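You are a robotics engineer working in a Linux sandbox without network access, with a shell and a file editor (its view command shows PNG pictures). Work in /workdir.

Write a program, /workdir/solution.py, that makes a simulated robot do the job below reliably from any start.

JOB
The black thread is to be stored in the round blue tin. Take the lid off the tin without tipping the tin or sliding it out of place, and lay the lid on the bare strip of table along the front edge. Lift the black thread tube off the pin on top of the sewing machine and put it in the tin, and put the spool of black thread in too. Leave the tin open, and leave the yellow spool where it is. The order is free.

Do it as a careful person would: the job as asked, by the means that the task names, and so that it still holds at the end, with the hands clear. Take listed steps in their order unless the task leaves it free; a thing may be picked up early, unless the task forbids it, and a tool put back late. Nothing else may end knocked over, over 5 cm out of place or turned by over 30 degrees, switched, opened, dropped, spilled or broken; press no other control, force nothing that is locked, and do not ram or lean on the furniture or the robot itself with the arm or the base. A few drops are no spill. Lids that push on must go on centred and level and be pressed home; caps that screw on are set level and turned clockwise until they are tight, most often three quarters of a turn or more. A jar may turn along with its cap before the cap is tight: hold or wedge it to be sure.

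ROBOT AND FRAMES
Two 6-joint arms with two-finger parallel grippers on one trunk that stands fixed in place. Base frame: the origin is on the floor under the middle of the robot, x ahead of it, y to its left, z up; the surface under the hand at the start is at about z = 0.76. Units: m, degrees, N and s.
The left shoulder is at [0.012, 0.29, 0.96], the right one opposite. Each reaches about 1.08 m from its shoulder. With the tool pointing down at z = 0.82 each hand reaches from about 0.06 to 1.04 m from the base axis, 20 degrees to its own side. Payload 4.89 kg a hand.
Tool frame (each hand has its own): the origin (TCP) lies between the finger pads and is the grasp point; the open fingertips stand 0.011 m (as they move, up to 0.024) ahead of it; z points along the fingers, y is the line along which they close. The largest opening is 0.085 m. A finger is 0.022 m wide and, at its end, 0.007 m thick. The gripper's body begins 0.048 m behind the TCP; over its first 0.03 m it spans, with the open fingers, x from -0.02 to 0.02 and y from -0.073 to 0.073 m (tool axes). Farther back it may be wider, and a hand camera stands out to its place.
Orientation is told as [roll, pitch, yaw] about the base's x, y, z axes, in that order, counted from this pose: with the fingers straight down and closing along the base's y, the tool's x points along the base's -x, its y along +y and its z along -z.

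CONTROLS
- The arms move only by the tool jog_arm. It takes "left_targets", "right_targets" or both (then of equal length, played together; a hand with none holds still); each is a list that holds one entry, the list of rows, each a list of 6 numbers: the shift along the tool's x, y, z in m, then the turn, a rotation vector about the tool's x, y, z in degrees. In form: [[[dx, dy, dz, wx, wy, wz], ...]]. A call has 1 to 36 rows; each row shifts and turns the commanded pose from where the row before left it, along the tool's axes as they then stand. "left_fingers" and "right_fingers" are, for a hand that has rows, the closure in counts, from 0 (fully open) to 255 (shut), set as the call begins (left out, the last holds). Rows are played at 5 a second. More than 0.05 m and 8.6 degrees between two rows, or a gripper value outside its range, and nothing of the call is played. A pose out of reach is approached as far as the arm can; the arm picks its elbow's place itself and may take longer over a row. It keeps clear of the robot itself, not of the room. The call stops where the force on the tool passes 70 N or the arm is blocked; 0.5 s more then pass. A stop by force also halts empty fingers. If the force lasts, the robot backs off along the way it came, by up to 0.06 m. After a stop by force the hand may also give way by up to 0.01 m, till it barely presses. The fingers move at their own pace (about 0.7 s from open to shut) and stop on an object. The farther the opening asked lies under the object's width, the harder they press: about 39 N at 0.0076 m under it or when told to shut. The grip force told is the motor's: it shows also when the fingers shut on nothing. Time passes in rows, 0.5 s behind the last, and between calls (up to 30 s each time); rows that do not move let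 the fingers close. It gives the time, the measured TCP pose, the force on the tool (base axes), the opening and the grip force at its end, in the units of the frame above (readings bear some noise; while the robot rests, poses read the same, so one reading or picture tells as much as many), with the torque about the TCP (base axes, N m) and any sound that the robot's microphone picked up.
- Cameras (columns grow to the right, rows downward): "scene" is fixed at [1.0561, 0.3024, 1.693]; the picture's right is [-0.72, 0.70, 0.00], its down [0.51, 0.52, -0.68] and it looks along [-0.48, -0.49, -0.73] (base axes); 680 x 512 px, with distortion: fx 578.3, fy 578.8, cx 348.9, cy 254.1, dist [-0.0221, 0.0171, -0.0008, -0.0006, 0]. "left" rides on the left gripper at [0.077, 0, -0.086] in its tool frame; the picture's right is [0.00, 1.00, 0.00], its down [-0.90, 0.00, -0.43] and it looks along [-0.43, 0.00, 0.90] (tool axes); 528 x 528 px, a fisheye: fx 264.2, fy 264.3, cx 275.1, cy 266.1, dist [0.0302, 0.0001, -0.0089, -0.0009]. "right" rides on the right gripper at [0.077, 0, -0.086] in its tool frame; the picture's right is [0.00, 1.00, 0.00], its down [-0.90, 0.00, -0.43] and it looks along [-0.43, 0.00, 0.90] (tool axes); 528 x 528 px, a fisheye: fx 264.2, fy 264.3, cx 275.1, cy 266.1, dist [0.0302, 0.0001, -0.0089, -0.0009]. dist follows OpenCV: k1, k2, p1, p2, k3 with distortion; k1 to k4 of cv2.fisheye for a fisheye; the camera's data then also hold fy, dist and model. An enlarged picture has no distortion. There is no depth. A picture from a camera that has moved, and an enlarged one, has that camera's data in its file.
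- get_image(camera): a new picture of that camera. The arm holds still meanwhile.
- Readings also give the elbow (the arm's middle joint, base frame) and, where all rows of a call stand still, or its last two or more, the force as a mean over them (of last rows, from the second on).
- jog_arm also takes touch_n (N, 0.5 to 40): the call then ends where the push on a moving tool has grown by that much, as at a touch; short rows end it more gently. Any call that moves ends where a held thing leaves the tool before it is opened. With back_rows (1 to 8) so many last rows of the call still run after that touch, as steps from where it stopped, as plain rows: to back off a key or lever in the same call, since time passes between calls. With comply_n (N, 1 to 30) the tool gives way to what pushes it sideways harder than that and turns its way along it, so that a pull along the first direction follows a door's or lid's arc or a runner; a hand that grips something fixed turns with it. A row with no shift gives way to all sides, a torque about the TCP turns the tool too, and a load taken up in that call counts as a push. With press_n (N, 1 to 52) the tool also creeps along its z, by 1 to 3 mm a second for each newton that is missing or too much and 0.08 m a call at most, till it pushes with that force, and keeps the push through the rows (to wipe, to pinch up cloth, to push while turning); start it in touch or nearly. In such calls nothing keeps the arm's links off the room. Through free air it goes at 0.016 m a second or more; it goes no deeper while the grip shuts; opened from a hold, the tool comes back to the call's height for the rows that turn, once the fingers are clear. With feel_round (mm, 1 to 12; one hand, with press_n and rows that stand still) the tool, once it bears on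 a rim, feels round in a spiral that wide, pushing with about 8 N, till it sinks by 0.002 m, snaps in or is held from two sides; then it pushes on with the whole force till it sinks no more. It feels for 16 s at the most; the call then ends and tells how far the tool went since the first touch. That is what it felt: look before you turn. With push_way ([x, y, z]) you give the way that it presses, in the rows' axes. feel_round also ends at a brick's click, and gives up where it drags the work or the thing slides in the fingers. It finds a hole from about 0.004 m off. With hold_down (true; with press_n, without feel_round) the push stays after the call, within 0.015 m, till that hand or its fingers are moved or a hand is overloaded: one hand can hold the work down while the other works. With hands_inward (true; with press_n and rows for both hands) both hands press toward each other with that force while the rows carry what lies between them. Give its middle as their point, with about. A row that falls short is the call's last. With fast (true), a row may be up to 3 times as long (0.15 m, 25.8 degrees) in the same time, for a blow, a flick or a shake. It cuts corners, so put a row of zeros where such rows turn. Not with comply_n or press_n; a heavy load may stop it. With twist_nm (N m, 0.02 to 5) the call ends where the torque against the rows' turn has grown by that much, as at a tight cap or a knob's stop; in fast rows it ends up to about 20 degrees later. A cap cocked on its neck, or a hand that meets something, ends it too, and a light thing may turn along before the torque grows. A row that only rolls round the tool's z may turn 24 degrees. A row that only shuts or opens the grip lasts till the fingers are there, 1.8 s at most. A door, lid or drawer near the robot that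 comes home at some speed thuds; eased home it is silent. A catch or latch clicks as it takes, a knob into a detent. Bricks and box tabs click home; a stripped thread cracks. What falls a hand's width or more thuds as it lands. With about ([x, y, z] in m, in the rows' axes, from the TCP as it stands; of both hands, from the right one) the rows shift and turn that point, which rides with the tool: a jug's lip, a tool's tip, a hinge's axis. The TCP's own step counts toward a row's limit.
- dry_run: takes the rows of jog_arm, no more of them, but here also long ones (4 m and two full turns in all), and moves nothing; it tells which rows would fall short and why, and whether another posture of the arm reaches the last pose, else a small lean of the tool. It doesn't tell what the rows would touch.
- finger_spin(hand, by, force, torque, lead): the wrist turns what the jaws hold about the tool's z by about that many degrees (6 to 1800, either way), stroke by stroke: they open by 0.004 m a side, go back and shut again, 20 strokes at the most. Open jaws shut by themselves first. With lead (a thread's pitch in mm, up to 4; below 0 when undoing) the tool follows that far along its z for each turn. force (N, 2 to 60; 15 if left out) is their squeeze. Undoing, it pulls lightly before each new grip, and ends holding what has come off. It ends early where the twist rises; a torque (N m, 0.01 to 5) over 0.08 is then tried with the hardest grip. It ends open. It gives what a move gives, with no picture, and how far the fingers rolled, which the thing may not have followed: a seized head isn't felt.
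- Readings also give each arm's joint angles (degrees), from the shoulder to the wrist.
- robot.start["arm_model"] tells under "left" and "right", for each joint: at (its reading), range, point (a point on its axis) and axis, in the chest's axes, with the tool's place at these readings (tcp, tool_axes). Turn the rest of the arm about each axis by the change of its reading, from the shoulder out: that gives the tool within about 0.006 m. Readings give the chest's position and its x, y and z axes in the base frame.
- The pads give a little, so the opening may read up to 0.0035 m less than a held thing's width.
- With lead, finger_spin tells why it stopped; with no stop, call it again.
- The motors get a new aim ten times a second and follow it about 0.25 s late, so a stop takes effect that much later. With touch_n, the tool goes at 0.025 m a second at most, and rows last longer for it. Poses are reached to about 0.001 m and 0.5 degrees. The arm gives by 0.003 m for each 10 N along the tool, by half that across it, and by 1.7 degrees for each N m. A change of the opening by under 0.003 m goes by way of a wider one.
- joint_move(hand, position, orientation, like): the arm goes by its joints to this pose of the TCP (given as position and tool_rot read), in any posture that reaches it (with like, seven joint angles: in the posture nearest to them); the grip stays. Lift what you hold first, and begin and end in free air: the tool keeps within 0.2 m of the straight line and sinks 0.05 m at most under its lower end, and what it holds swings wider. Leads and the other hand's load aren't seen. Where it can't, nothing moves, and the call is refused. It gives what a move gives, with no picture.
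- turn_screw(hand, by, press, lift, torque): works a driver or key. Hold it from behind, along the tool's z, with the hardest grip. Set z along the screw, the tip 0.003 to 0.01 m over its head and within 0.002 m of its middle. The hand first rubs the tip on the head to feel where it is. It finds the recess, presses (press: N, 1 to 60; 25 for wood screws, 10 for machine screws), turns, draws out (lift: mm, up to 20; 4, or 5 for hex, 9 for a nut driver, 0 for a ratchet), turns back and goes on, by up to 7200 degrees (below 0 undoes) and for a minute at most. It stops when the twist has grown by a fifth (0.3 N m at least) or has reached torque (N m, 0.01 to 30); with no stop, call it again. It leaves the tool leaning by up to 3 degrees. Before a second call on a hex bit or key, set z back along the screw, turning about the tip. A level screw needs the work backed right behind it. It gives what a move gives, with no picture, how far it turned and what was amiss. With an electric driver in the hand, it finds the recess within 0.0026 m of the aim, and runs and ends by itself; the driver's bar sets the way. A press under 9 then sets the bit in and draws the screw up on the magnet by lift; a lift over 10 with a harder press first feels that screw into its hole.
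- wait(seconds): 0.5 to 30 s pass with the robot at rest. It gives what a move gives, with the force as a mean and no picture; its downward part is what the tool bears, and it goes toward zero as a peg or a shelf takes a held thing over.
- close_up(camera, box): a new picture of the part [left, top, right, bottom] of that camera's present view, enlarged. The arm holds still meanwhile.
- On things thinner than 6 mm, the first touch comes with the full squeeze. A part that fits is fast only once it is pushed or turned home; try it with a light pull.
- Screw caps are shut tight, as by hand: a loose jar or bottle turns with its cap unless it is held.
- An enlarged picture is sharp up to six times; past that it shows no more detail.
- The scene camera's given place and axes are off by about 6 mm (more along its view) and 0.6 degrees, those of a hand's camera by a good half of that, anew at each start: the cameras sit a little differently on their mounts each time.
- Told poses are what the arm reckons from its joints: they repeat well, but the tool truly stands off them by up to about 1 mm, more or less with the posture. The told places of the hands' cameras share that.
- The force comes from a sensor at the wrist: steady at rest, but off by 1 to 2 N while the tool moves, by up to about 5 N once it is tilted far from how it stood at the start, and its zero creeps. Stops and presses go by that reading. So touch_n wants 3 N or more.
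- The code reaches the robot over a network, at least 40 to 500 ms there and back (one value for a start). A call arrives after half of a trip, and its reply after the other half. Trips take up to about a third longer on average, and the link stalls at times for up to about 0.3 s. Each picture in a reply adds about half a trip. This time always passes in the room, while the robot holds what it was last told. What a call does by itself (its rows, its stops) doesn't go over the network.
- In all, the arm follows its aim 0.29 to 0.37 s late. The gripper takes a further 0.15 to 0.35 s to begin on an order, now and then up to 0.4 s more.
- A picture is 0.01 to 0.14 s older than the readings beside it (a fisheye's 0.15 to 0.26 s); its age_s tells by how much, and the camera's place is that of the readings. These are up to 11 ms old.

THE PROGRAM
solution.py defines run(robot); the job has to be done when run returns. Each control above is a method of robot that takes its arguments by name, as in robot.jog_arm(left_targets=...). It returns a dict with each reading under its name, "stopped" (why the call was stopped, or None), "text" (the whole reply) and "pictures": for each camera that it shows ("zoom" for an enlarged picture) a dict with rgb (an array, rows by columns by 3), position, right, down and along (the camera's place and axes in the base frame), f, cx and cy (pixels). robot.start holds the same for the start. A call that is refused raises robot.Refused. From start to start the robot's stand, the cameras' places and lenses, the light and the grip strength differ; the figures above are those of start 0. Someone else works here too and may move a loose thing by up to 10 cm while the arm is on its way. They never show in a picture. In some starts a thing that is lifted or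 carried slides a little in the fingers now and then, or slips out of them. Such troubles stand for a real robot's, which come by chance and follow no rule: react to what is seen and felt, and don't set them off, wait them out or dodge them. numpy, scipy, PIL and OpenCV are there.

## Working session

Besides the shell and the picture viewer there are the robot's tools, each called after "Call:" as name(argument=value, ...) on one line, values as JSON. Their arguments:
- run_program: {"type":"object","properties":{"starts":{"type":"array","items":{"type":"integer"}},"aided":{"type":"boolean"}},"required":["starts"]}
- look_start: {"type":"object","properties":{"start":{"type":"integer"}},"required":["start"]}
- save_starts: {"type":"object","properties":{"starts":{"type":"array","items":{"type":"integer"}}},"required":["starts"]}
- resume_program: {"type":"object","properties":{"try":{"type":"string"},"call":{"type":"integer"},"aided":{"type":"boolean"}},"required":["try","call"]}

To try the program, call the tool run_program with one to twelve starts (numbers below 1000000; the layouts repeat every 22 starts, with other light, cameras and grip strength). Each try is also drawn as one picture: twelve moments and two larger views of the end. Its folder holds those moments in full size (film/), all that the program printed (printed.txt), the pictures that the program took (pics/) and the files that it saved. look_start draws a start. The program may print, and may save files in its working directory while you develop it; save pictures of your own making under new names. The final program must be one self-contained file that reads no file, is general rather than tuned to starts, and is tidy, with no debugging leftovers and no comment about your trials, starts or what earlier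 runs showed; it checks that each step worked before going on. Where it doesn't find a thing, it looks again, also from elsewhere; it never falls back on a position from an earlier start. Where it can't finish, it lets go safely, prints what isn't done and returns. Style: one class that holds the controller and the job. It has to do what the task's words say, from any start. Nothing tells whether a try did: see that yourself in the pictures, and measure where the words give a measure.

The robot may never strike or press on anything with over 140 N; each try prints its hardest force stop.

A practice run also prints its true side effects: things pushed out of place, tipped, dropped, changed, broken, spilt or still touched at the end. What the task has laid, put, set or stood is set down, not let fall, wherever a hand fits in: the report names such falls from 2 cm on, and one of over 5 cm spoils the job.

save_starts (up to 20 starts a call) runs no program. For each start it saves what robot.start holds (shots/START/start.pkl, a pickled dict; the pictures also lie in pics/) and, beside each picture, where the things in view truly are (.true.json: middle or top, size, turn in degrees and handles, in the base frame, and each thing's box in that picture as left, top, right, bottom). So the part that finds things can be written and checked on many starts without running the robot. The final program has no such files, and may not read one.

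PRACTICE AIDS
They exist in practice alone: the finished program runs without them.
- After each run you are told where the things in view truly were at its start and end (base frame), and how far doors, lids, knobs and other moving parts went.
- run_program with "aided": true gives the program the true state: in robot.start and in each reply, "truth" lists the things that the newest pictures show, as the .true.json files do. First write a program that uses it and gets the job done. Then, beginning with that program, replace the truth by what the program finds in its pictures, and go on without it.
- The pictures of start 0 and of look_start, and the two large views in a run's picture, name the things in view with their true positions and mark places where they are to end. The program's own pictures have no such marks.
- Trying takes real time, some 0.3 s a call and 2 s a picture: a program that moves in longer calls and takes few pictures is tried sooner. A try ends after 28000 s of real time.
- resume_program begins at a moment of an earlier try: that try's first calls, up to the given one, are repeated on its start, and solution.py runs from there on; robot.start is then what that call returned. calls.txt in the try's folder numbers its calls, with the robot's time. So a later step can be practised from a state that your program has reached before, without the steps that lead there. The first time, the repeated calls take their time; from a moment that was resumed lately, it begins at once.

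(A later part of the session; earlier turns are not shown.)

View /workdir/v/right_0.png

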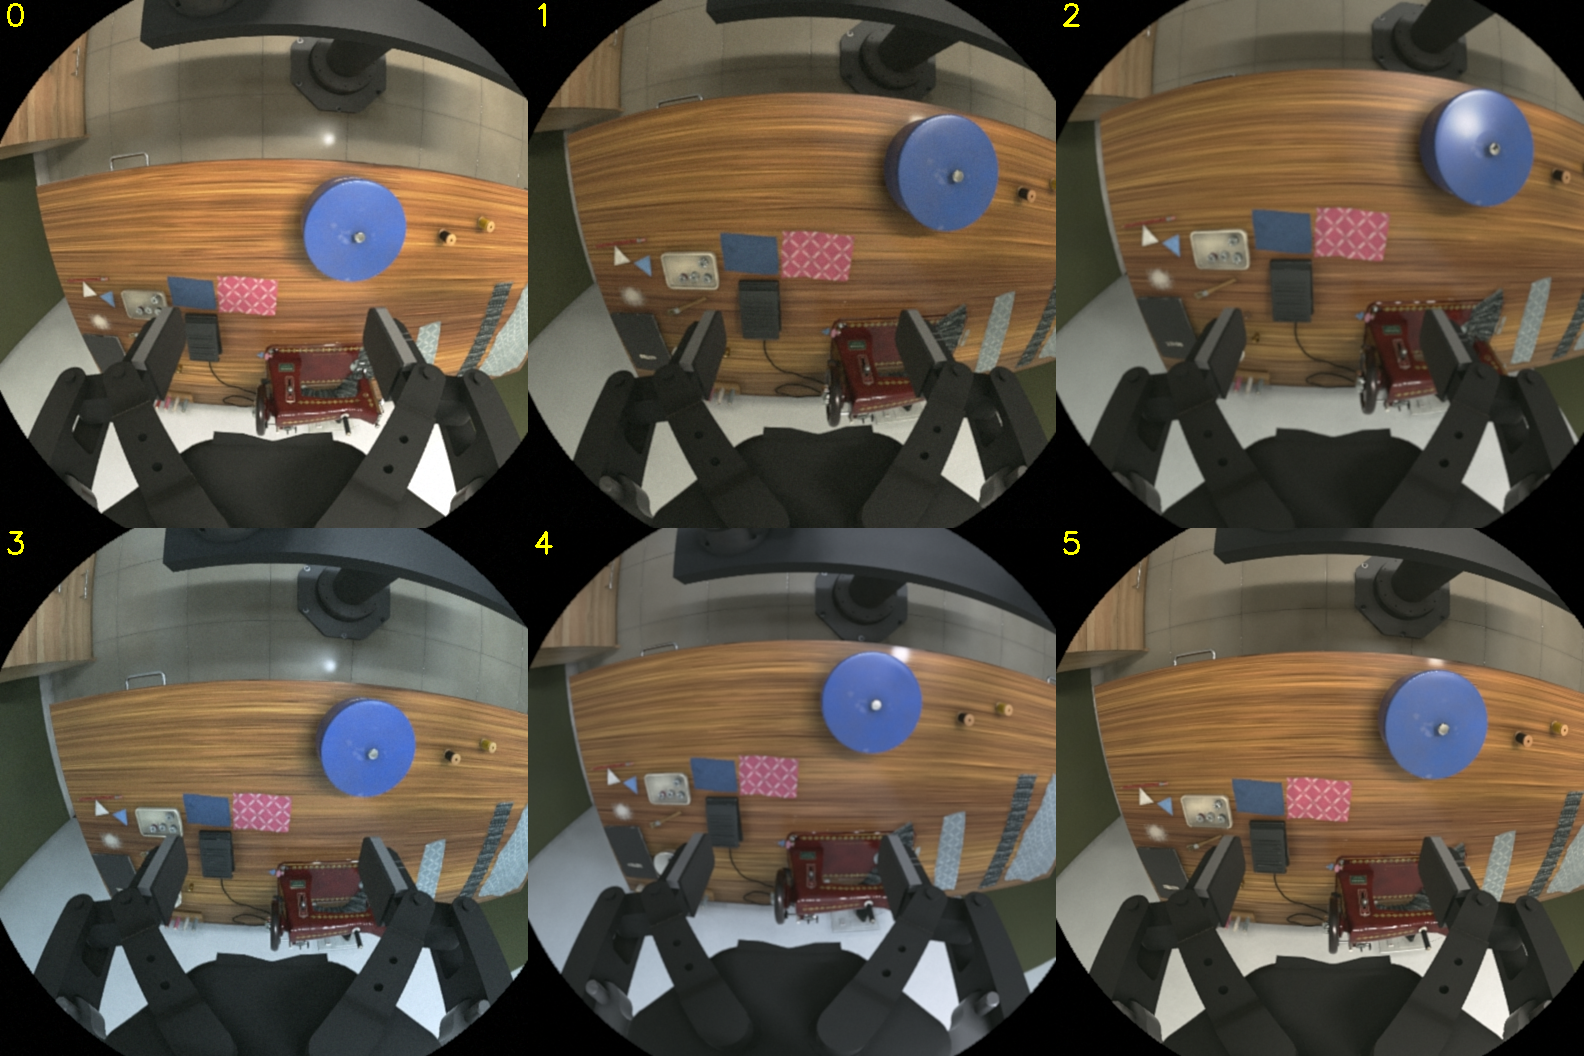

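View /workdir/v/left_6.png

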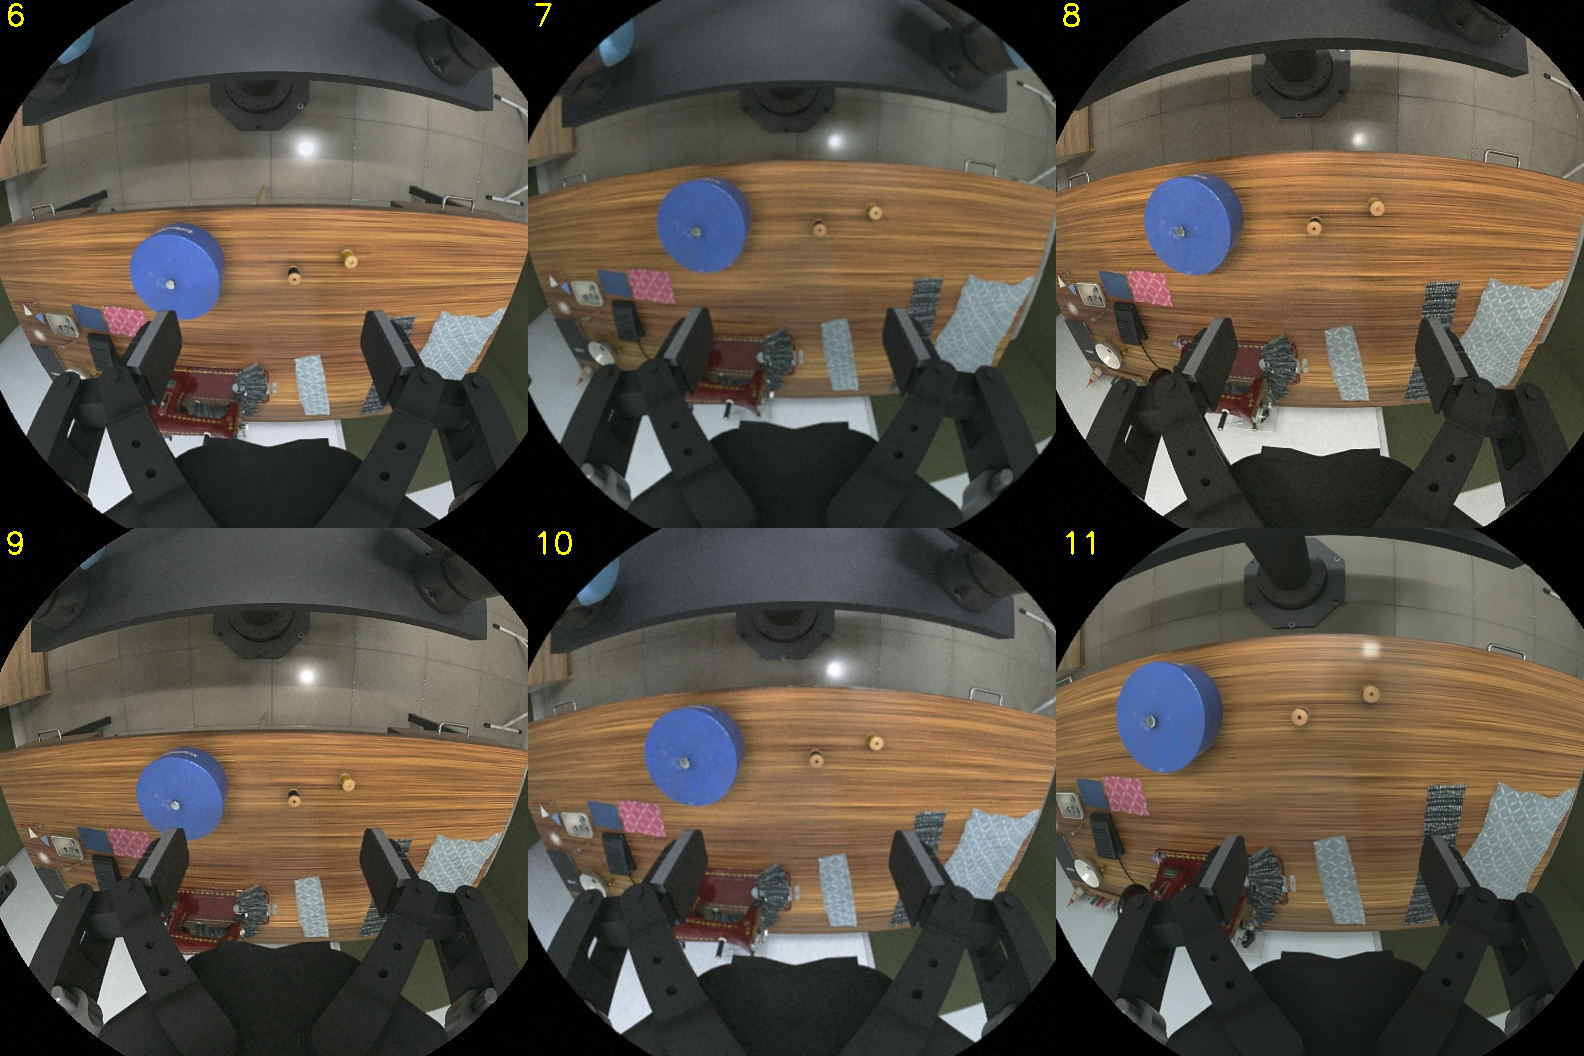

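```bash
cd /workdir; mkdir -p dev; cat > dev/base.py <<'E'
import numpy as np, cv2, pickle
from scipy.spatial.transform import Rotation as Rot
DOWN=np.diag([-1.,1.,-1.])
def ori(roll=0,pitch=0,yaw=0):
    return Rot.from_euler('xyz',[roll,pitch,yaw],degrees=True).as_matrix()@DOWN
class B:
    def __init__(s,robot):
        s.r=robot; s.st=dict(robot.start); s.n=0
    def upd(s,rep):
        s.st.update({k:v for k,v in rep.items() if k!='pictures'}); return rep
    def pose(s,h):
        return np.array(s.st[h+'_position']), ori(*s.st[h+'_tool_rot'])
    def rows(s,h,p,R=None,step=0.04,turn=8.0):
        p0,R0=s.pose(h)
        if R is None: R=R0
        p=np.array(p,float)
        rv=Rot.from_matrix(R0.T@R).as_rotvec()
        n=max(1,int(np.ceil(np.linalg.norm(p-p0)/step)),int(np.ceil(np.degrees(np.linalg.norm(rv))/turn)))
        out=[]
        for i in range(n):
            Ri=R0@Rot.from_rotvec(rv*i/n).as_matrix()
            out.append([float(v) for v in np.r_[Ri.T@(p-p0)/n,np.degrees(rv)/n]])
        return out
    def go(s,h,p,R=None,step=0.04,f=None,**kw):
        rows=s.rows(h,p,R,step)
        for i in range(0,len(rows),36):
            a={h+'_targets':[rows[i:i+36]]}
            if f is not None: a[h+'_fingers']=f
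            rep=s.upd(s.r.jog_arm(**a,**kw))
            s.show(h,rep)
            if rep['stopped']: break
        return rep
    def show(s,h,rep):
        print(f"t={rep.get('t')} {h} p={rep[h+'_position']} rot={rep[h+'_tool_rot']} F={rep[h+'_contact_force']} T={rep[h+'_wrist_torque']} open={rep[h+'_opening']} gf={rep[h+'_gripper_force']} stop={rep['stopped']} pics={list(rep.get('pictures',{}))}")
    def grip(s,h,f,n=1):
        rep=s.upd(s.r.jog_arm(**{h+'_targets':[[[0]*6]*n],h+'_fingers':f})); s.show(h,rep); return rep
    def pic(s,c):
        rep=s.upd(s.r.get_image(camera=c)); return rep['pictures'][c]
    def zoom(s,c,box):
        rep=s.upd(s.r.close_up(camera=c,box=[int(b) for b in box])); return rep['pictures']['zoom']
def project(pic,P):
    P=np.atleast_2d(P)-pic['position']
    c=np.stack([P@pic['right'],P@pic['down'],P@pic['along']],-1)
    m=pic.get('model'); f=pic['f']; fy=pic.get('fy',f)
    if m=='fisheye':
        r=np.hypot(c[...,0],c[...,1])+1e-12; th=np.arctan2(r,c[...,2]); k=pic['dist']
        td=th*(1+k[0]*th**2+k[1]*th**4+k[2]*th**6+k[3]*th**8)
        x,y=c[...,0]/r*td,c[...,1]/r*td
    else:
        x,y=c[...,0]/c[...,2],c[...,1]/c[...,2]
        if m=='radial':
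            k1,k2,p1,p2,k3=pic['dist']; r2=x*x+y*y; g=1+k1*r2+k2*r2**2+k3*r2**3
            x,y=x*g+2*p1*x*y+p2*(r2+2*x*x),y*g+p1*(r2+2*y*y)+2*p2*x*y
    return np.stack([x*f+pic['cx'],y*fy+pic['cy']],-1)
E
cat > dev/e1.py <<'E'
def run(robot):
    b=B(robot)
    T={t['name']:t for t in robot.start['truth'][::-1]} if isinstance(robot.start['truth'],list) else None
    print(robot.start['truth'])
    tin=np.array(T['trimmings tin']['centre']); tube=np.array(T['thread tube']['centre'])
    def zoomat(c,P,half):
        p=b.pic(c); u=project(p,P)[0]
        z=b.zoom(c,[u[0]-half,u[1]-half,u[0]+half,u[1]+half]); print({k:(v if k!='rgb' else v.shape) for k,v in z.items()})
    rep=b.go('left',[0.45,0.3,1.1],ori()); print(rep['text'])
    # tube views
    for pitch in (0,-30,-45,-60,-75,-90):
        rows=b.rows('right',tube+[0,0,0.08],ori(0,pitch,0))
        print(pitch,robot.dry_run(right_targets=[rows])['text'])
    b.go('right',tube+[-0.15,0,0.08],ori(0,-60,0))
    zoomat('right',tube,50)
    b.go('right',tube+[-0.06,0,0.03],ori(0,-60,0))
    zoomat('right',tube,90)
    b.pic('scene')
    b.go('right',tube+[-0.2,0,0.1],ori(0,-60,0))
    b.go('right',[tin[0]+0.03,tin[1],1.0],ori())
    zoomat('right',[tin[0],tin[1],0.86],50)
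    b.go('right',[tin[0]-0.05,tin[1],0.92],ori(0,-40,0))
    zoomat('right',[tin[0],tin[1],0.86],50)
    b.go('right',[tin[0],tin[1],0.92],ori())
    zoomat('right',[tin[0],tin[1],0.86],50)
    b.go('right',[tin[0],tin[1],0.868],ori(),step=0.02)
    b.grip('right',150)
    b.pic('right')
    rep=b.grip('right',255); print(rep['text'])
    b.pic('right')
    for i in range(6):
        p,R=b.pose('right')
        rep=b.go('right',p+[0,0,0.004]); print(rep['text'][-200:]); print([ (t['name'],t.get('centre')) for t in rep.get('truth',[]) if t['name'] in('lid','trimmings tin')])
    b.pic('scene');b.pic('left')
E
cat dev/base.py dev/e1.py > solution.py
```

```text
(no output)
```

Call:
run_program(starts=[0], aided=true)

```text
start 0: the program ran to its end; ended at 26 s after 37 calls; force stops 0; side effects: trim tin/cap is still touched; picture: runs/003_start0/film.png
truly, at the start (base frame, m): trimmings tin middle [0.555, -0.14, 0.802], turned -90.0 degrees; thread tube middle [0.989, -0.118, 0.965], turned -90.0 degrees; thread spool middle [0.575, 0.11, 0.781], turned -90.0 degrees; lid middle [0.555, -0.14, 0.848], turned -90.0 degrees; thread spool middle [0.535, 0.23, 0.781], turned -90.0 degrees
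truly, at the end (base frame, m): trimmings tin middle [0.554, -0.141, 0.802], turned -90.0 degrees; thread tube middle [0.989, -0.118, 0.965], turned -90.0 degrees; thread spool middle [0.575, 0.11, 0.781], turned -90.0 degrees; lid middle [0.554, -0.141, 0.866], turned -90.0 degrees; pink cloth scrap middle [0.742, -0.358, 0.761], its own corners [[0.688, -0.425, 0.76], [0.79, -0.432, 0.765], [0.797, -0.292, 0.761], [0.697, -0.285, 0.761]], 100% lying open; thread spool middle [0.535, 0.23, 0.781], turned -90.0 degrees; stitch length lever middle [0.945, -0.253, 0.878], slid to 0.008 (shut 0.0, open 0.045); blue denim patch middle [0.737, -0.495, 0.762], its own corners [[0.69, -0.553, 0.761], [0.774, -0.552, 0.763], [0.782, -0.438, 0.761], [0.699, -0.439, 0.762]], 100% lying open; needle threader middle [0.938, -0.311, 0.765], turned 97.0 degrees; needle threader middle [0.936, -0.332, 0.761], turned -90.0 degrees; needle bar middle [0.987, -0.036, 0.847], slid to -0.0002 (shut -0.002, open 0.032); thread tension dial middle [0.988, -0.02, 0.904], turned to 120.0 degrees (shut 0.0, open 240.0)
truly, parts that move: foot pressure knob turns from 0 (shut) to 300 (open) degrees: 0 at the start, 0 to 0 on the way, 0 at the end; thread take-up lever slides from -8 (shut) to 20 (open) mm: -0.2 at the start, -0.2 to -0.2 on the way, -0.2 at the end; thread tension dial turns from 0 (shut) to 240 (open) degrees: 120 at the start, 120 to 120 on the way, 120 at the end; stitch length lever slides from 0 (shut) to 45 (open) mm: 8 at the start, 8 to 8 on the way, 8 at the end; needle bar slides from -2 (shut) to 32 (open) mm: -0.2 at the start, -0.2 to -0.2 on the way, -0.2 at the end; bobbin winder latch slides from 0 (shut) to 8 (open) mm: 0 at the start, 0 to 0 on the way,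 0 at the end; winder spindle turns from 0 (shut) to 360 (open) degrees: 0 at the start, 0 to 0 on the way, 0 at the end; hand wheel turns from 0 (shut) to 360 (open) degrees: 0 at the start, 0 to 0 on the way, 0 at the end
, -0.1401, 0.8736] rot=[-0.1, -0.2, -0.3] F=[0.3, 1.8, 4.5] T=[-0.06, -0.04, 0.01] open=0.0211 gf=37.5 stop=None pics=[]
0.373, 1.3592]
right joints allow a turn about the tool's z of: [160.0, -190.0]
chest position: [-0.0002, -0.0001, 0.9599]
chest axes: [[1.0, 0.0, 0.0001], [0.0, 1.0, -0.0001], [-0.0001, 0.0001, 1.0]]
[('trimmings tin', [0.555, -0.14, 0.802]), ('lid', [0.555, -0.14, 0.848])]
t=22.4 right p=[0.555, -0.1409, 0.8749] rot=[-0.2, 0.0, -0.3] F=[0.1, 0.6, -1.6] T=[-0.08, 0.02, -0.01] open=0.0211 gf=38.2 stop=None pics=[]
0.3742, 1.36]
right joints allow a turn about the tool's z of: [160.0, -190.0]
chest position: [-0.0, -0.0002, 0.9599]
chest axes: [[1.0, 0.0, -0.0001], [0.0, 1.0, 0.0], [0.0001, 0.0, 1.0]]
heard: pop
[('trimmings tin', [0.554, -0.141, 0.802]), ('lid', [0.554, -0.141, 0.849])]
t=23.3 right p=[0.5551, -0.1407, 0.8791] rot=[-0.2, 0.0, -0.3] F=[0.0, 0.5, -1.4] T=[-0.07, -0.02, 0.02] open=0.0211 gf=38.1 stop=None pics=[]
ow: [0.1949, -0.3741, 1.361]
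right joints allow a turn about the tool's z of: [160.0, -190.0]
chest position: [-0.0001, -0.0002, 0.9599]
chest axes: [[1.0, 0.0, 0.0], [0.0, 1.0, 0.0], [0.0, 0.0, 1.0]]
[('trimmings tin', [0.554, -0.141, 0.802]), ('lid', [0.554, -0.141, 0.853])]
t=24.1 right p=[0.5551, -0.1407, 0.8838] rot=[-0.2, 0.0, -0.3] F=[0.0, 0.5, -1.6] T=[-0.08, -0.01, 0.0] open=0.0211 gf=37.9 stop=None pics=[]
bow: [0.192, -0.3749, 1.361]
right joints allow a turn about the tool's z of: [160.0, -190.0]
chest position: [-0.0001, -0.0002, 0.9599]
chest axes: [[1.0, 0.0, 0.0], [0.0, 1.0, 0.0], [0.0, 0.0, 1.0]]
[('trimmings tin', [0.554, -0.141, 0.802]), ('lid', [0.554, -0.141, 0.858])]
t=25.0 right p=[0.5548, -0.1408, 0.8875] rot=[-0.2, 0.0, -0.3] F=[0.3, 0.3, -1.7] T=[-0.06, 0.02, -0.01] open=0.0211 gf=37.9 stop=None pics=[]
ow: [0.1902, -0.3761, 1.362]
right joints allow a turn about the tool's z of: [160.0, -190.0]
chest position: [-0.0001, -0.0002, 0.9599]
chest axes: [[1.0, 0.0, 0.0], [0.0, 1.0, 0.0], [0.0, 0.0, 1.0]]
[('trimmings tin', [0.554, -0.141, 0.802]), ('lid', [0.554, -0.141, 0.862])]
t=25.9 right p=[0.5552, -0.1408, 0.8919] rot=[-0.2, 0.0, -0.3] F=[-0.2, 0.8, -1.3] T=[-0.13, -0.03, 0.0] open=0.0211 gf=38.1 stop=None pics=[]
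bow: [0.188, -0.3759, 1.363]
right joints allow a turn about the tool's z of: [160.0, -190.0]
chest position: [-0.0001, -0.0002, 0.9599]
chest axes: [[1.0, 0.0, 0.0], [0.0, 1.0, 0.0], [0.0, 0.0, 1.0]]
[('trimmings tin', [0.554, -0.141, 0.802]), ('lid', [0.554, -0.141, 0.866])]
```

```bash
cd /workdir; ls runs/003_start0 runs/003_start0/*/; cut -c1-420 runs/003_start0/printed.txt | head -120
```

```text
runs/003_start0:
calls.txt
film
film.png
pics
printed.txt
solution.py

runs/003_start0/film/:
00_0s.png
01_5s.png
02_5s.png
03_7s.png
04_13s.png
05_13s.png
06_19s.png
07_19s.png
08_24s.png
09_26s.png
10_26s.png
11_26s.png

runs/003_start0/pics/:
000_left.json
000_left.png
000_right.json
000_right.png
000_scene.json
000_scene.png
010_right.json
010_right.png
011_zoom.json
011_zoom.png
013_right.json
013_right.png
014_zoom.json
014_zoom.png
015_scene.json
015_scene.png
018_right.json
018_right.png
019_zoom.json
019_zoom.png
022_right.json
022_right.png
023_zoom.json
023_zoom.png
025_right.json
025_right.png
026_zoom.json
026_zoom.png
030_right.json
030_right.png
032_right.json
032_right.png
040_scene.json
040_scene.png
041_left.json
041_left.png
[{'name': 'trimmings tin', 'centre': [0.555, -0.14, 0.802], 'size': [0.196, 0.196, 0.085], 'yaw': -90.0, 'tilt': 0, 'foot_top_z': [0.76, 0.845]}, {'name': 'thread tube', 'centre': [0.989, -0.118, 0.965], 'size': [0.014, 0.014, 0.056], 'yaw': -90.0, 'tilt': 0, 'foot_top_z': [0.937, 0.993]}, {'name': 'thread spool', 'centre': [0.575, 0.11, 0.781], 'size': [0.028, 0.028, 0.043], 'yaw': -90.0, 'tilt': 0, 'foot_top_z': [0
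t=1.6 left p=[0.4499, 0.3003, 1.1006] rot=[-0.2, 0.0, 0.0] F=[-0.1, -0.2, 0.2] T=[0.05, -0.03, 0.0] open=0.0853 gf=0.0 stop=None pics=[]
t: 1.6
left_position: [0.4499, 0.3003, 1.1006]
left_tool_rot: [-0.2, 0.0, 0.0]
left_contact_force: [-0.1, -0.2, 0.2]
left_wrist_torque: [0.05, -0.03, 0.0]
left_opening: 0.0853
left_gripper_force: 0.0
left_joint angles: [-2.3, -14.4, 0.0, 108.7, 94.2, 89.7, -2.3]
left_elbow: [-0.0462, 0.4089, 1.3719]
right_position: [0.4791, -0.2912, 1.2123]
right_tool_rot: [0.0, 0.0, 0.0]
right_contact_force: [0.3, 0.0, 0.3]
right_wrist_torque: [-0.02, 0.04, 0.0]
right_opening: 0.0853
right_gripper_force: 0.1
right_joint angles: [-0.7, -9.1, 0.0, 88.2, 79.1, 90.0, -0.7]
right_elbow: [-0.0072, -0.4121, 1.38]
left joints allow a turn about the tool's z of: [170.0, -170.0]
chest position: [-0.0002, -0.0003, 0.9599]
chest axes: [[1.0, 0.0001, 0.0001], [-0.0001, 1.0, 0.0001], [-0.0001, -0.0001, 1.0]]
0 right hand would fall short: row 12, 13, 14, 15 (row 12: joint 3 at its end (1 is at the shoulder); short by 0.029 m and 0.0 degrees; no clear posture reaches the last pose from here)
-30 every row is in reach
-45 every row is in reach
-60 every row is in reach
-75 every row is in reach
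-90 every row is in reach
t=5.3 right p=[0.839, -0.118, 1.0449] rot=[0.2, -59.6, -0.4] F=[-0.7, 2.2, -1.9] T=[-0.05, -0.36, -0.33] open=0.0853 gf=0.1 stop=None pics=[]
{'position': array([ 0.7255, -0.117 ,  1.0214]), 'right': array([0.0028, 1.    , 0.0016]), 'down': array([ 0.0845, -0.0018,  0.9964]), 'along': array([ 0.9964, -0.0028, -0.0845]), 'f': 1336.4, 'cx': 264.5, 'cy': 444.9, 'age_s': 0.188, 'rgb': (528, 528, 3)}
t=6.8 right p=[0.9289, -0.1176, 0.9953] rot=[-0.4, -60.3, 0.6] F=[-0.9, 2.0, -1.0] T=[-0.02, -0.29, -0.32] open=0.0853 gf=0.0 stop=None pics=[]
{'position': array([ 0.816 , -0.1178,  0.9705]), 'right': array([-0.0047,  1.    , -0.0043]), 'down': array([0.0718, 0.0047, 0.9974]), 'along': array([ 0.9974,  0.0043, -0.0719]), 'f': 712.6, 'cx': 270.3, 'cy': 229.5, 'age_s': 0.216, 'rgb': (528, 528, 3)}
t=8.8 right p=[0.7899, -0.1186, 1.0645] rot=[-0.1, -60.3, 0.0] F=[-0.7, 1.8, -1.9] T=[-0.01, -0.39, -0.29] open=0.0853 gf=0.0 stop=None pics=[]
t=11.2 right p=[0.584, -0.1397, 1.0017] rot=[0.1, 0.2, -0.2] F=[0.3, 0.1, 0.1] T=[-0.01, 0.05, 0.01] open=0.0853 gf=0.1 stop=None pics=[]
{'position': array([ 0.5075, -0.14  ,  1.0879]), 'right': array([0.0022, 1.    , 0.0019]), 'down': array([ 0.9044, -0.0028,  0.4266]), 'along': array([ 4.266e-01,  8.000e-04, -9.044e-01]), 'f': 1290.6, 'cx': 269.7, 'cy': 592.0, 'age_s': 0.192, 'rgb': (528, 528, 3)}
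t=13.5 right p=[0.5059, -0.1413, 0.9202] rot=[0.1, -39.9, 0.2] F=[-0.3, 1.3, -1.1] T=[-0.05, -0.19, -0.17] open=0.0853 gf=0.1 stop=None pics=[]
{'position': array([ 0.3911, -0.1416,  0.9364]), 'right': array([-5.6e-03,  1.0e+00, -3.0e-04]), 'down': array([0.4174, 0.0026, 0.9087]), 'along': array([ 0.9087,  0.005 , -0.4174]), 'f': 1364.8, 'cx': 258.9, 'cy': 275.3, 'age_s': 0.194, 'rgb': (528, 528, 3)}
t=15.5 right p=[0.554, -0.1392, 0.92] rot=[0.1, -0.2, 0.2] F=[-0.1, 0.3, 0.1] T=[-0.04, -0.01, 0.0] open=0.0853 gf=0.1 stop=None pics=[]
{'position': array([ 0.4769, -0.1396,  1.005 ]), 'right': array([-4.6e-03,  1.0e+00,  9.0e-04]), 'down': array([0.9006, 0.0038, 0.4346]), 'along': array([ 0.4346,  0.0027, -0.9006]), 'f': 1358.0, 'cx': 275.3, 'cy': 205.1, 'age_s': 0.202, 'rgb': (528, 528, 3)}
t=17.0 right p=[0.5552, -0.1407, 0.8682] rot=[-0.3, 0.0, -0.3] F=[0.0, 0.4, -0.2] T=[-0.06, -0.02, 0.01] open=0.0853 gf=0.1 stop=None pics=[]
t=18.7 right p=[0.5556, -0.1399, 0.8724] rot=[-0.1, -0.2, -0.3] F=[-1.5, 0.7, 11.1] T=[0.07, 0.0, 0.01] open=0.0351 gf=2.4 stop=None pics=[]
t=20.5 right p=[0.5559, -0.1401, 0.8736] rot=[-0.1, -0.2, -0.3] F=[-1.7, 0.9, 14.0] T=[-0.09, 0.07, 0.01] open=0.0211 gf=37.8 stop=None pics=[]
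t: 20.5
left_position: [0.4494, 0.3001, 1.0999]
left_tool_rot: [0.0, 0.0, 0.0]
left_contact_force: [0.1, -0.1, 0.0]
left_mean force: [0.25, 0.12, -0.15]
left_wrist_torque: [0.02, 0.01, -0.01]
left_opening: 0.0853
left_gripper_force: 0.1
left_joint angles: [-2.1, -14.4, 0.0, 108.8, 94.4, 90.0, -2.1]
left_elbow: [-0.045, 0.4091, 1.372]
right_position: [0.5559, -0.1401, 0.8736]
right_tool_rot: [-0.1, -0.2, -0.3]
right_contact_force: [-1.7, 0.9, 14.0]
right_mean force: [-1.55, 0.78, 12.9]
right_wrist_torque: [-0.09, 0.07, 0.01]
right_opening: 0.0211
right_gripper_force: 37.8
right_joint angles: [15.9, 20.1, 0.0, 108.3, 128.5, 90.1, 16.2]
right_elbow: [0.1991, -0.3731, 1.3592]
right joints allow a turn about the tool's z of: [160.0, -190.0]
chest position: [-0.0004, -0.0001, 0.9599]
chest axes: [[1.0, 0.0, 0.0003], [0.0, 1.0, -0.0001], [-0.0003, 0.0001, 1.0]]
t=21.5 right p=[0.5559, -0.1401, 0.8736] rot=[-0.1, -0.2, -0.3] F=[0.3, 1.8, 4.5] T=[-0.06, -0.04, 0.01] open=0.0211 gf=37.5 stop=None pics=[]
0.373, 1.3592]
right joints allow a turn about the tool's z of: [160.0, -190.0]
chest position: [-0.0002, -0.0001, 0.9599]
chest axes: [[1.0, 0.0, 0.0001], [0.0, 1.0, -0.0001], [-0.0001, 0.0001, 1.0]]
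[('trimmings tin', [0.555, -0.14, 0.802]), ('lid', [0.555, -0.14, 0.848])]
t=22.4 right p=[0.555, -0.1409, 0.8749] rot=[-0.2, 0.0, -0.3] F=[0.1, 0.6, -1.6] T=[-0.08, 0.02, -0.01] open=0.0211 gf=38.2 stop=None pics=[]
0.3742, 1.36]
right joints allow a turn about the tool's z of: [160.0, -190.0]
chest position: [-0.0, -0.0002, 0.9599]
chest axes: [[1.0, 0.0, -0.0001], [0.0, 1.0, 0.0], [0.0001, 0.0, 1.0]]
heard: pop
[('trimmings tin', [0.554, -0.141, 0.802]), ('lid', [0.554, -0.141, 0.849])]
t=23.3 right p=[0.5551, -0.1407, 0.8791] rot=[-0.2, 0.0, -0.3] F=[0.0, 0.5, -1.4] T=[-0.07, -0.02, 0.02] open=0.0211 gf=38.1 stop=None pics=[]
ow: [0.1949, -0.3741, 1.361]
right joints allow a turn about the tool's z of: [160.0, -190.0]
chest position: [-0.0001, -0.0002, 0.9599]
chest axes: [[1.0, 0.0, 0.0], [0.0, 1.0, 0.0], [0.0, 0.0, 1.0]]
[('trimmings tin', [0.554, -0.141, 0.802]), ('lid', [0.554, -0.141, 0.853])]
t=24.1 right p=[0.5551, -0.1407, 0.8838] rot=[-0.2, 0.0, -0.3] F=[0.0, 0.5, -1.6] T=[-0.08, -0.01, 0.0] open=0.0211 gf=37.9 stop=None pics=[]
bow: [0.192, -0.3749, 1.361]
right joints allow a turn about the tool's z of: [160.0, -190.0]
chest position: [-0.0001, -0.0002, 0.9599]
chest axes: [[1.0, 0.0, 0.0], [0.0, 1.0, 0.0], [0.0, 0.0, 1.0]]
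[('trimmings tin', [0.554, -0.141, 0.802]), ('lid', [0.554, -0.141, 0.858])]
t=25.0 right p=[0.5548, -0.1408, 0.8875] rot=[-0.2, 0.0, -0.3] F=[0.3, 0.3, -1.7] T=[-0.06, 0.02, -0.01] open=0.0211 gf=37.9 stop=None pics=[]
ow: [0.1902, -0.3761, 1.362]
right joints allow a turn about the tool's z of: [160.0, -190.0]
chest position: [-0.0001, -0.0002, 0.9599]
chest axes: [[1.0, 0.0, 0.0], [0.0, 1.0, 0.0], [0.0, 0.0, 1.0]]
[('trimmings tin', [0.554, -0.141, 0.802]), ('lid', [0.554, -0.141, 0.862])]
t=25.9 right p=[0.5552, -0.1408, 0.8919] rot=[-0.2, 0.0, -0.3] F=[-0.2, 0.8, -1.3] T=[-0.13, -0.03, 0.0] open=0.0211 gf=38.1 stop=None pics=[]
bow: [0.188, -0.3759, 1.363]
right joints allow a turn about the tool's z of: [160.0, -190.0]
chest position: [-0.0001, -0.0002, 0.9599]
chest axes: [[1.0, 0.0, 0.0], [0.0, 1.0, 0.0], [0.0, 0.0, 1.0]]
[('trimmings tin', [0.554, -0.141, 0.802]), ('lid', [0.554, -0.141, 0.866])]
```

View /workdir/runs/003_start0/film.png

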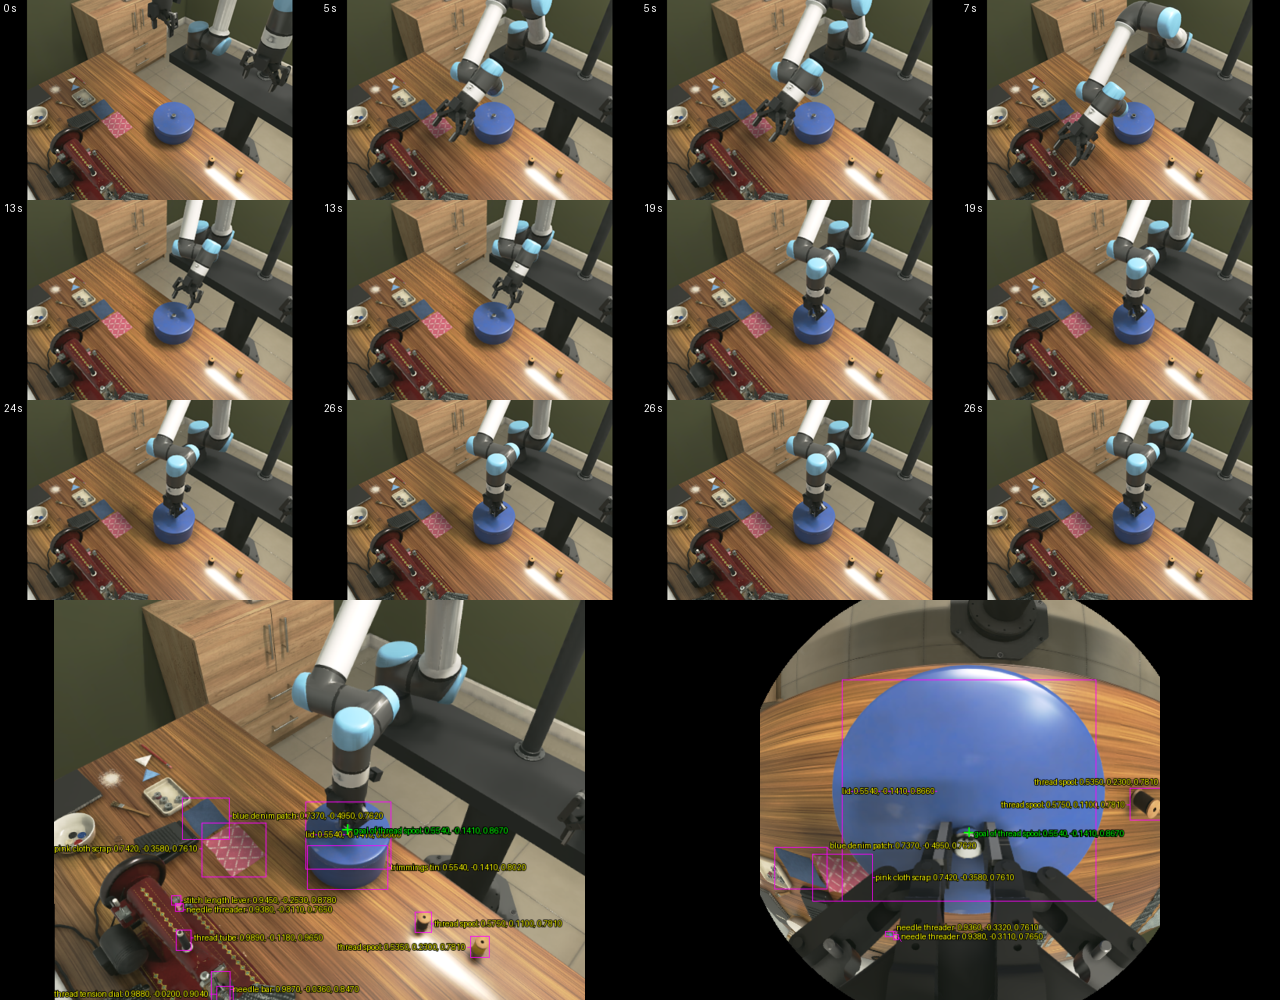

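```bash
cd /workdir; cat > dev/mont.py <<'E'
import sys,cv2,numpy as np,os,glob
def mont(files,out,cols=3,w=528):
    ims=[]
    for f in files:
        im=cv2.imread(f) if isinstance(f,str) else f
        s=w/max(im.shape[:2]); im=cv2.resize(im,None,fx=s,fy=s,interpolation=cv2.INTER_AREA if s<1 else cv2.INTER_CUBIC)
        c=np.zeros((w,w,3),np.uint8); c[:im.shape[0],:im.shape[1]]=im[:w,:w]
        if isinstance(f,str): cv2.putText(c,f.split('/')[-3][-10:]+' '+os.path.basename(f)[:-4] if f.count('/')>=2 else f,(3,16),0,.5,(0,255,255),1)
        ims.append(c)
    while len(ims)%cols: ims.append(np.zeros_like(ims[0]))
    cv2.imwrite(out,np.vstack([np.hstack(ims[i:i+cols]) for i in range(0,len(ims),cols)]))
if __name__=='__main__':
    mont(sys.argv[4:],sys.argv[1],int(sys.argv[2]),int(sys.argv[3]))
E
P=runs/003_start0/pics; python dev/mont.py v/a.png 3 528 $P/010_right.png $P/011_zoom.png $P/013_right.png $P/014_zoom.png $P/018_right.png $P/019_zoom.png $P/023_zoom.png $P/026_zoom.png $P/032_right.png; cat runs/003_start0/calls.txt | cut -c1-200 | head -12
```

```text
1 1.6 s jog_arm
2 1.7 s dry_run
3 1.8 s dry_run
4 2.0 s dry_run
5 2.1 s dry_run
6 2.2 s dry_run
7 2.3 s dry_run
8 5.3 s jog_arm
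9 5.4 s get_image
10 5.5 s close_up
11 6.8 s jog_arm
12 7.0 s get_image
```

View /workdir/v/a.png

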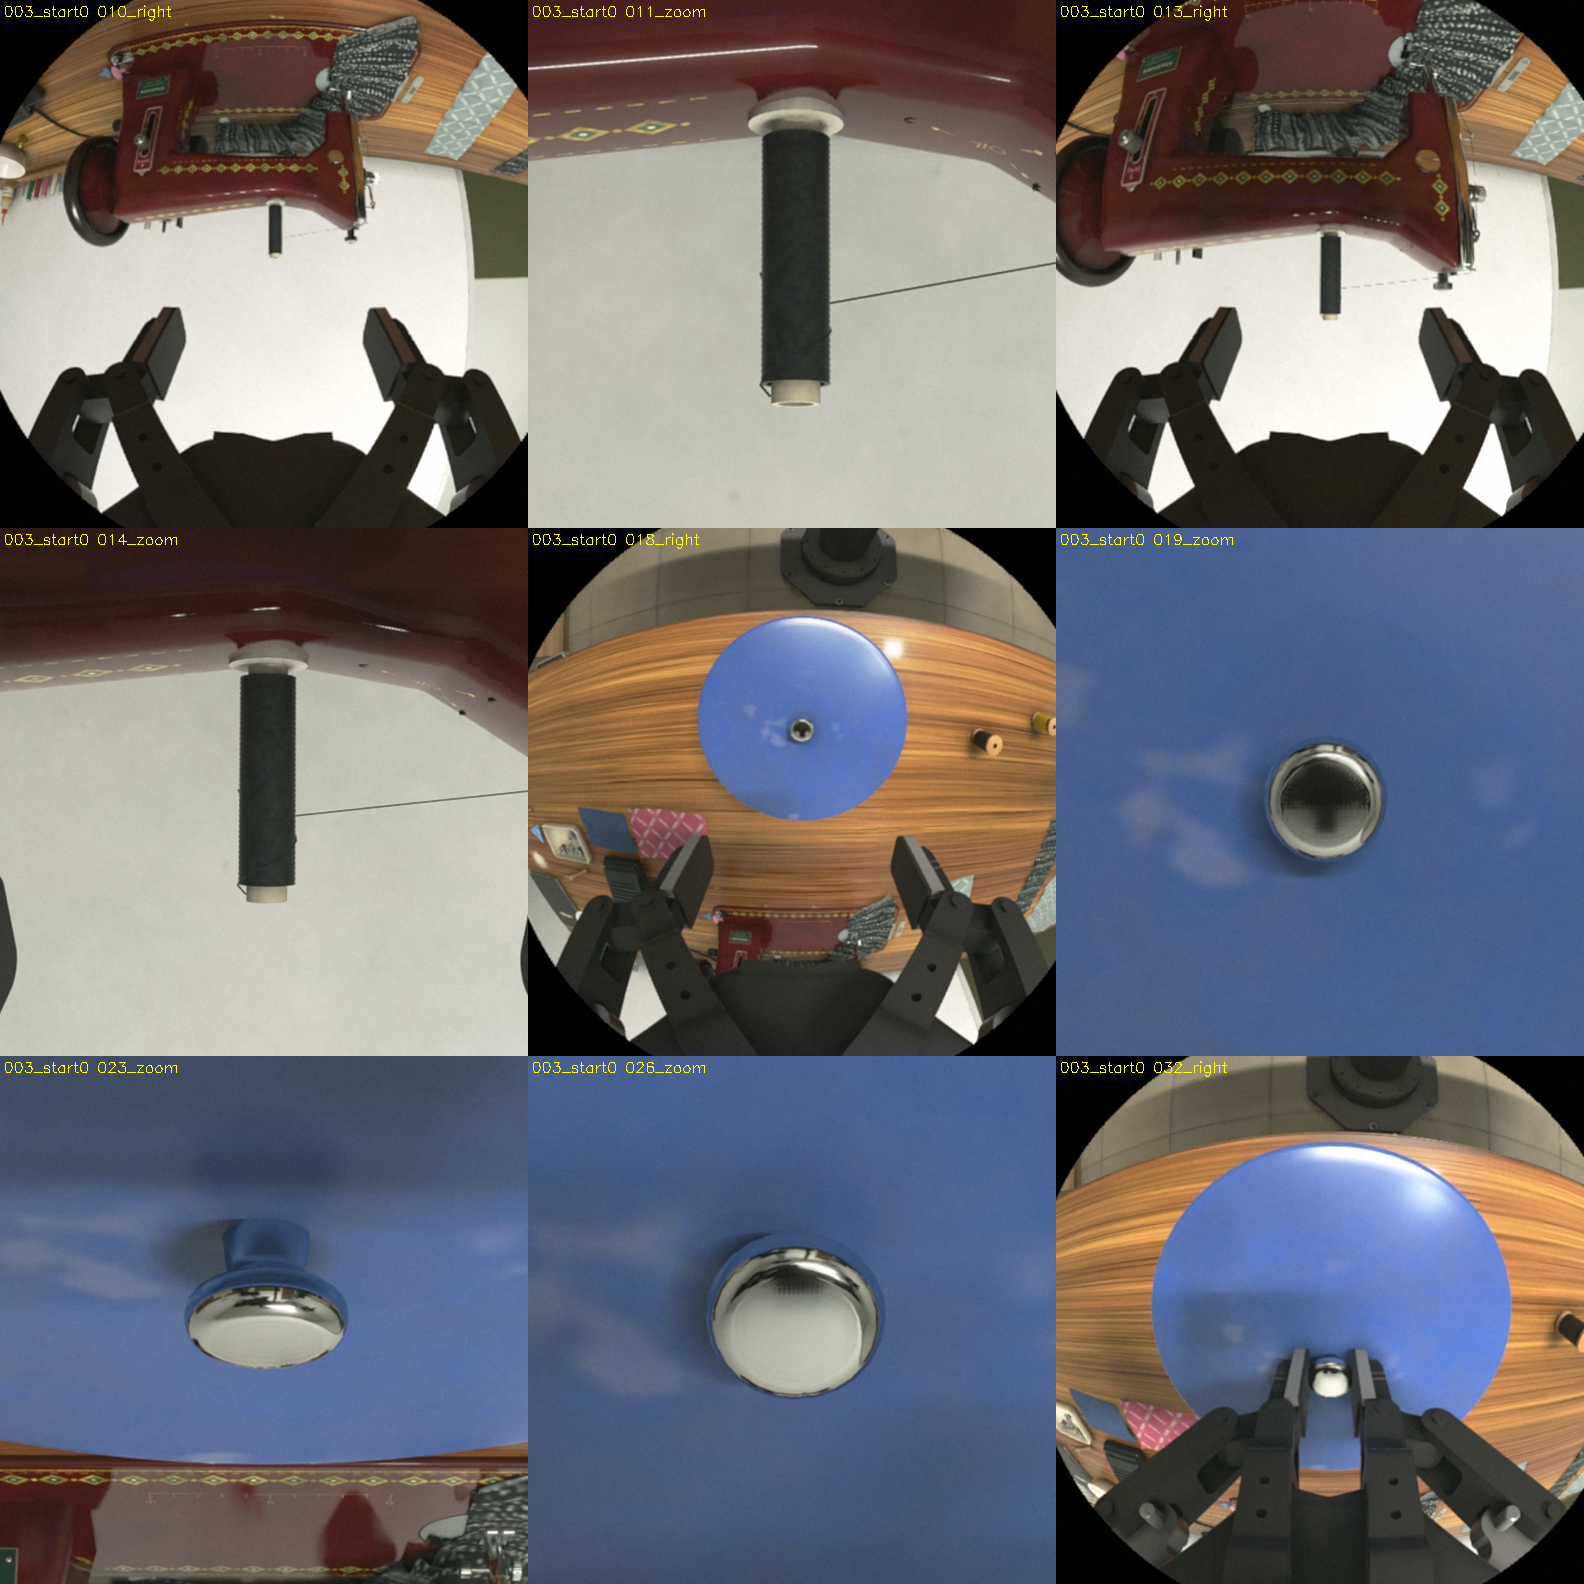

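```bash
cd /workdir; cat > /tmp/o.py <<'E'
import sys; sys.path.insert(0,'dev')
from base import *
def ortho(pic,z,x0=0.25,x1=1.25,y0=-1.0,y1=1.0,res=0.00125):
    xs=np.arange(x1,x0,-res); ys=np.arange(y1,y0,-res)
    X,Y=np.meshgrid(xs,ys,indexing='ij')
    uv=project(pic,np.stack([X,Y,np.full_like(X,z)],-1).reshape(-1,3)).reshape(*X.shape,2).astype(np.float32)
    im=cv2.remap(pic['rgb'][:,:,::-1].copy(),uv[...,0],uv[...,1],cv2.INTER_CUBIC)
    for x in np.arange(0.3,1.25,0.1):
        r=int((x1-x)/res); cv2.line(im,(0,r),(20,r),(0,255,0)); cv2.putText(im,f'{x:.1f}',(22,r+4),0,.45,(0,255,0))
    for y in np.arange(-0.9,1,0.1):
        c=int((y1-y)/res); cv2.line(im,(c,0),(c,im.shape[0]),(0,160,0)); cv2.putText(im,f'{y:.1f}',(c,14),0,.45,(0,255,0))
    return im
d=pickle.load(open('shots/0/start.pkl','rb'))
cv2.imwrite('v/a.png',np.vstack([ortho(d['pictures'][c],0.76) for c in ('right','left')]))
E
python /tmp/o.py
```

```text
(no output)
```

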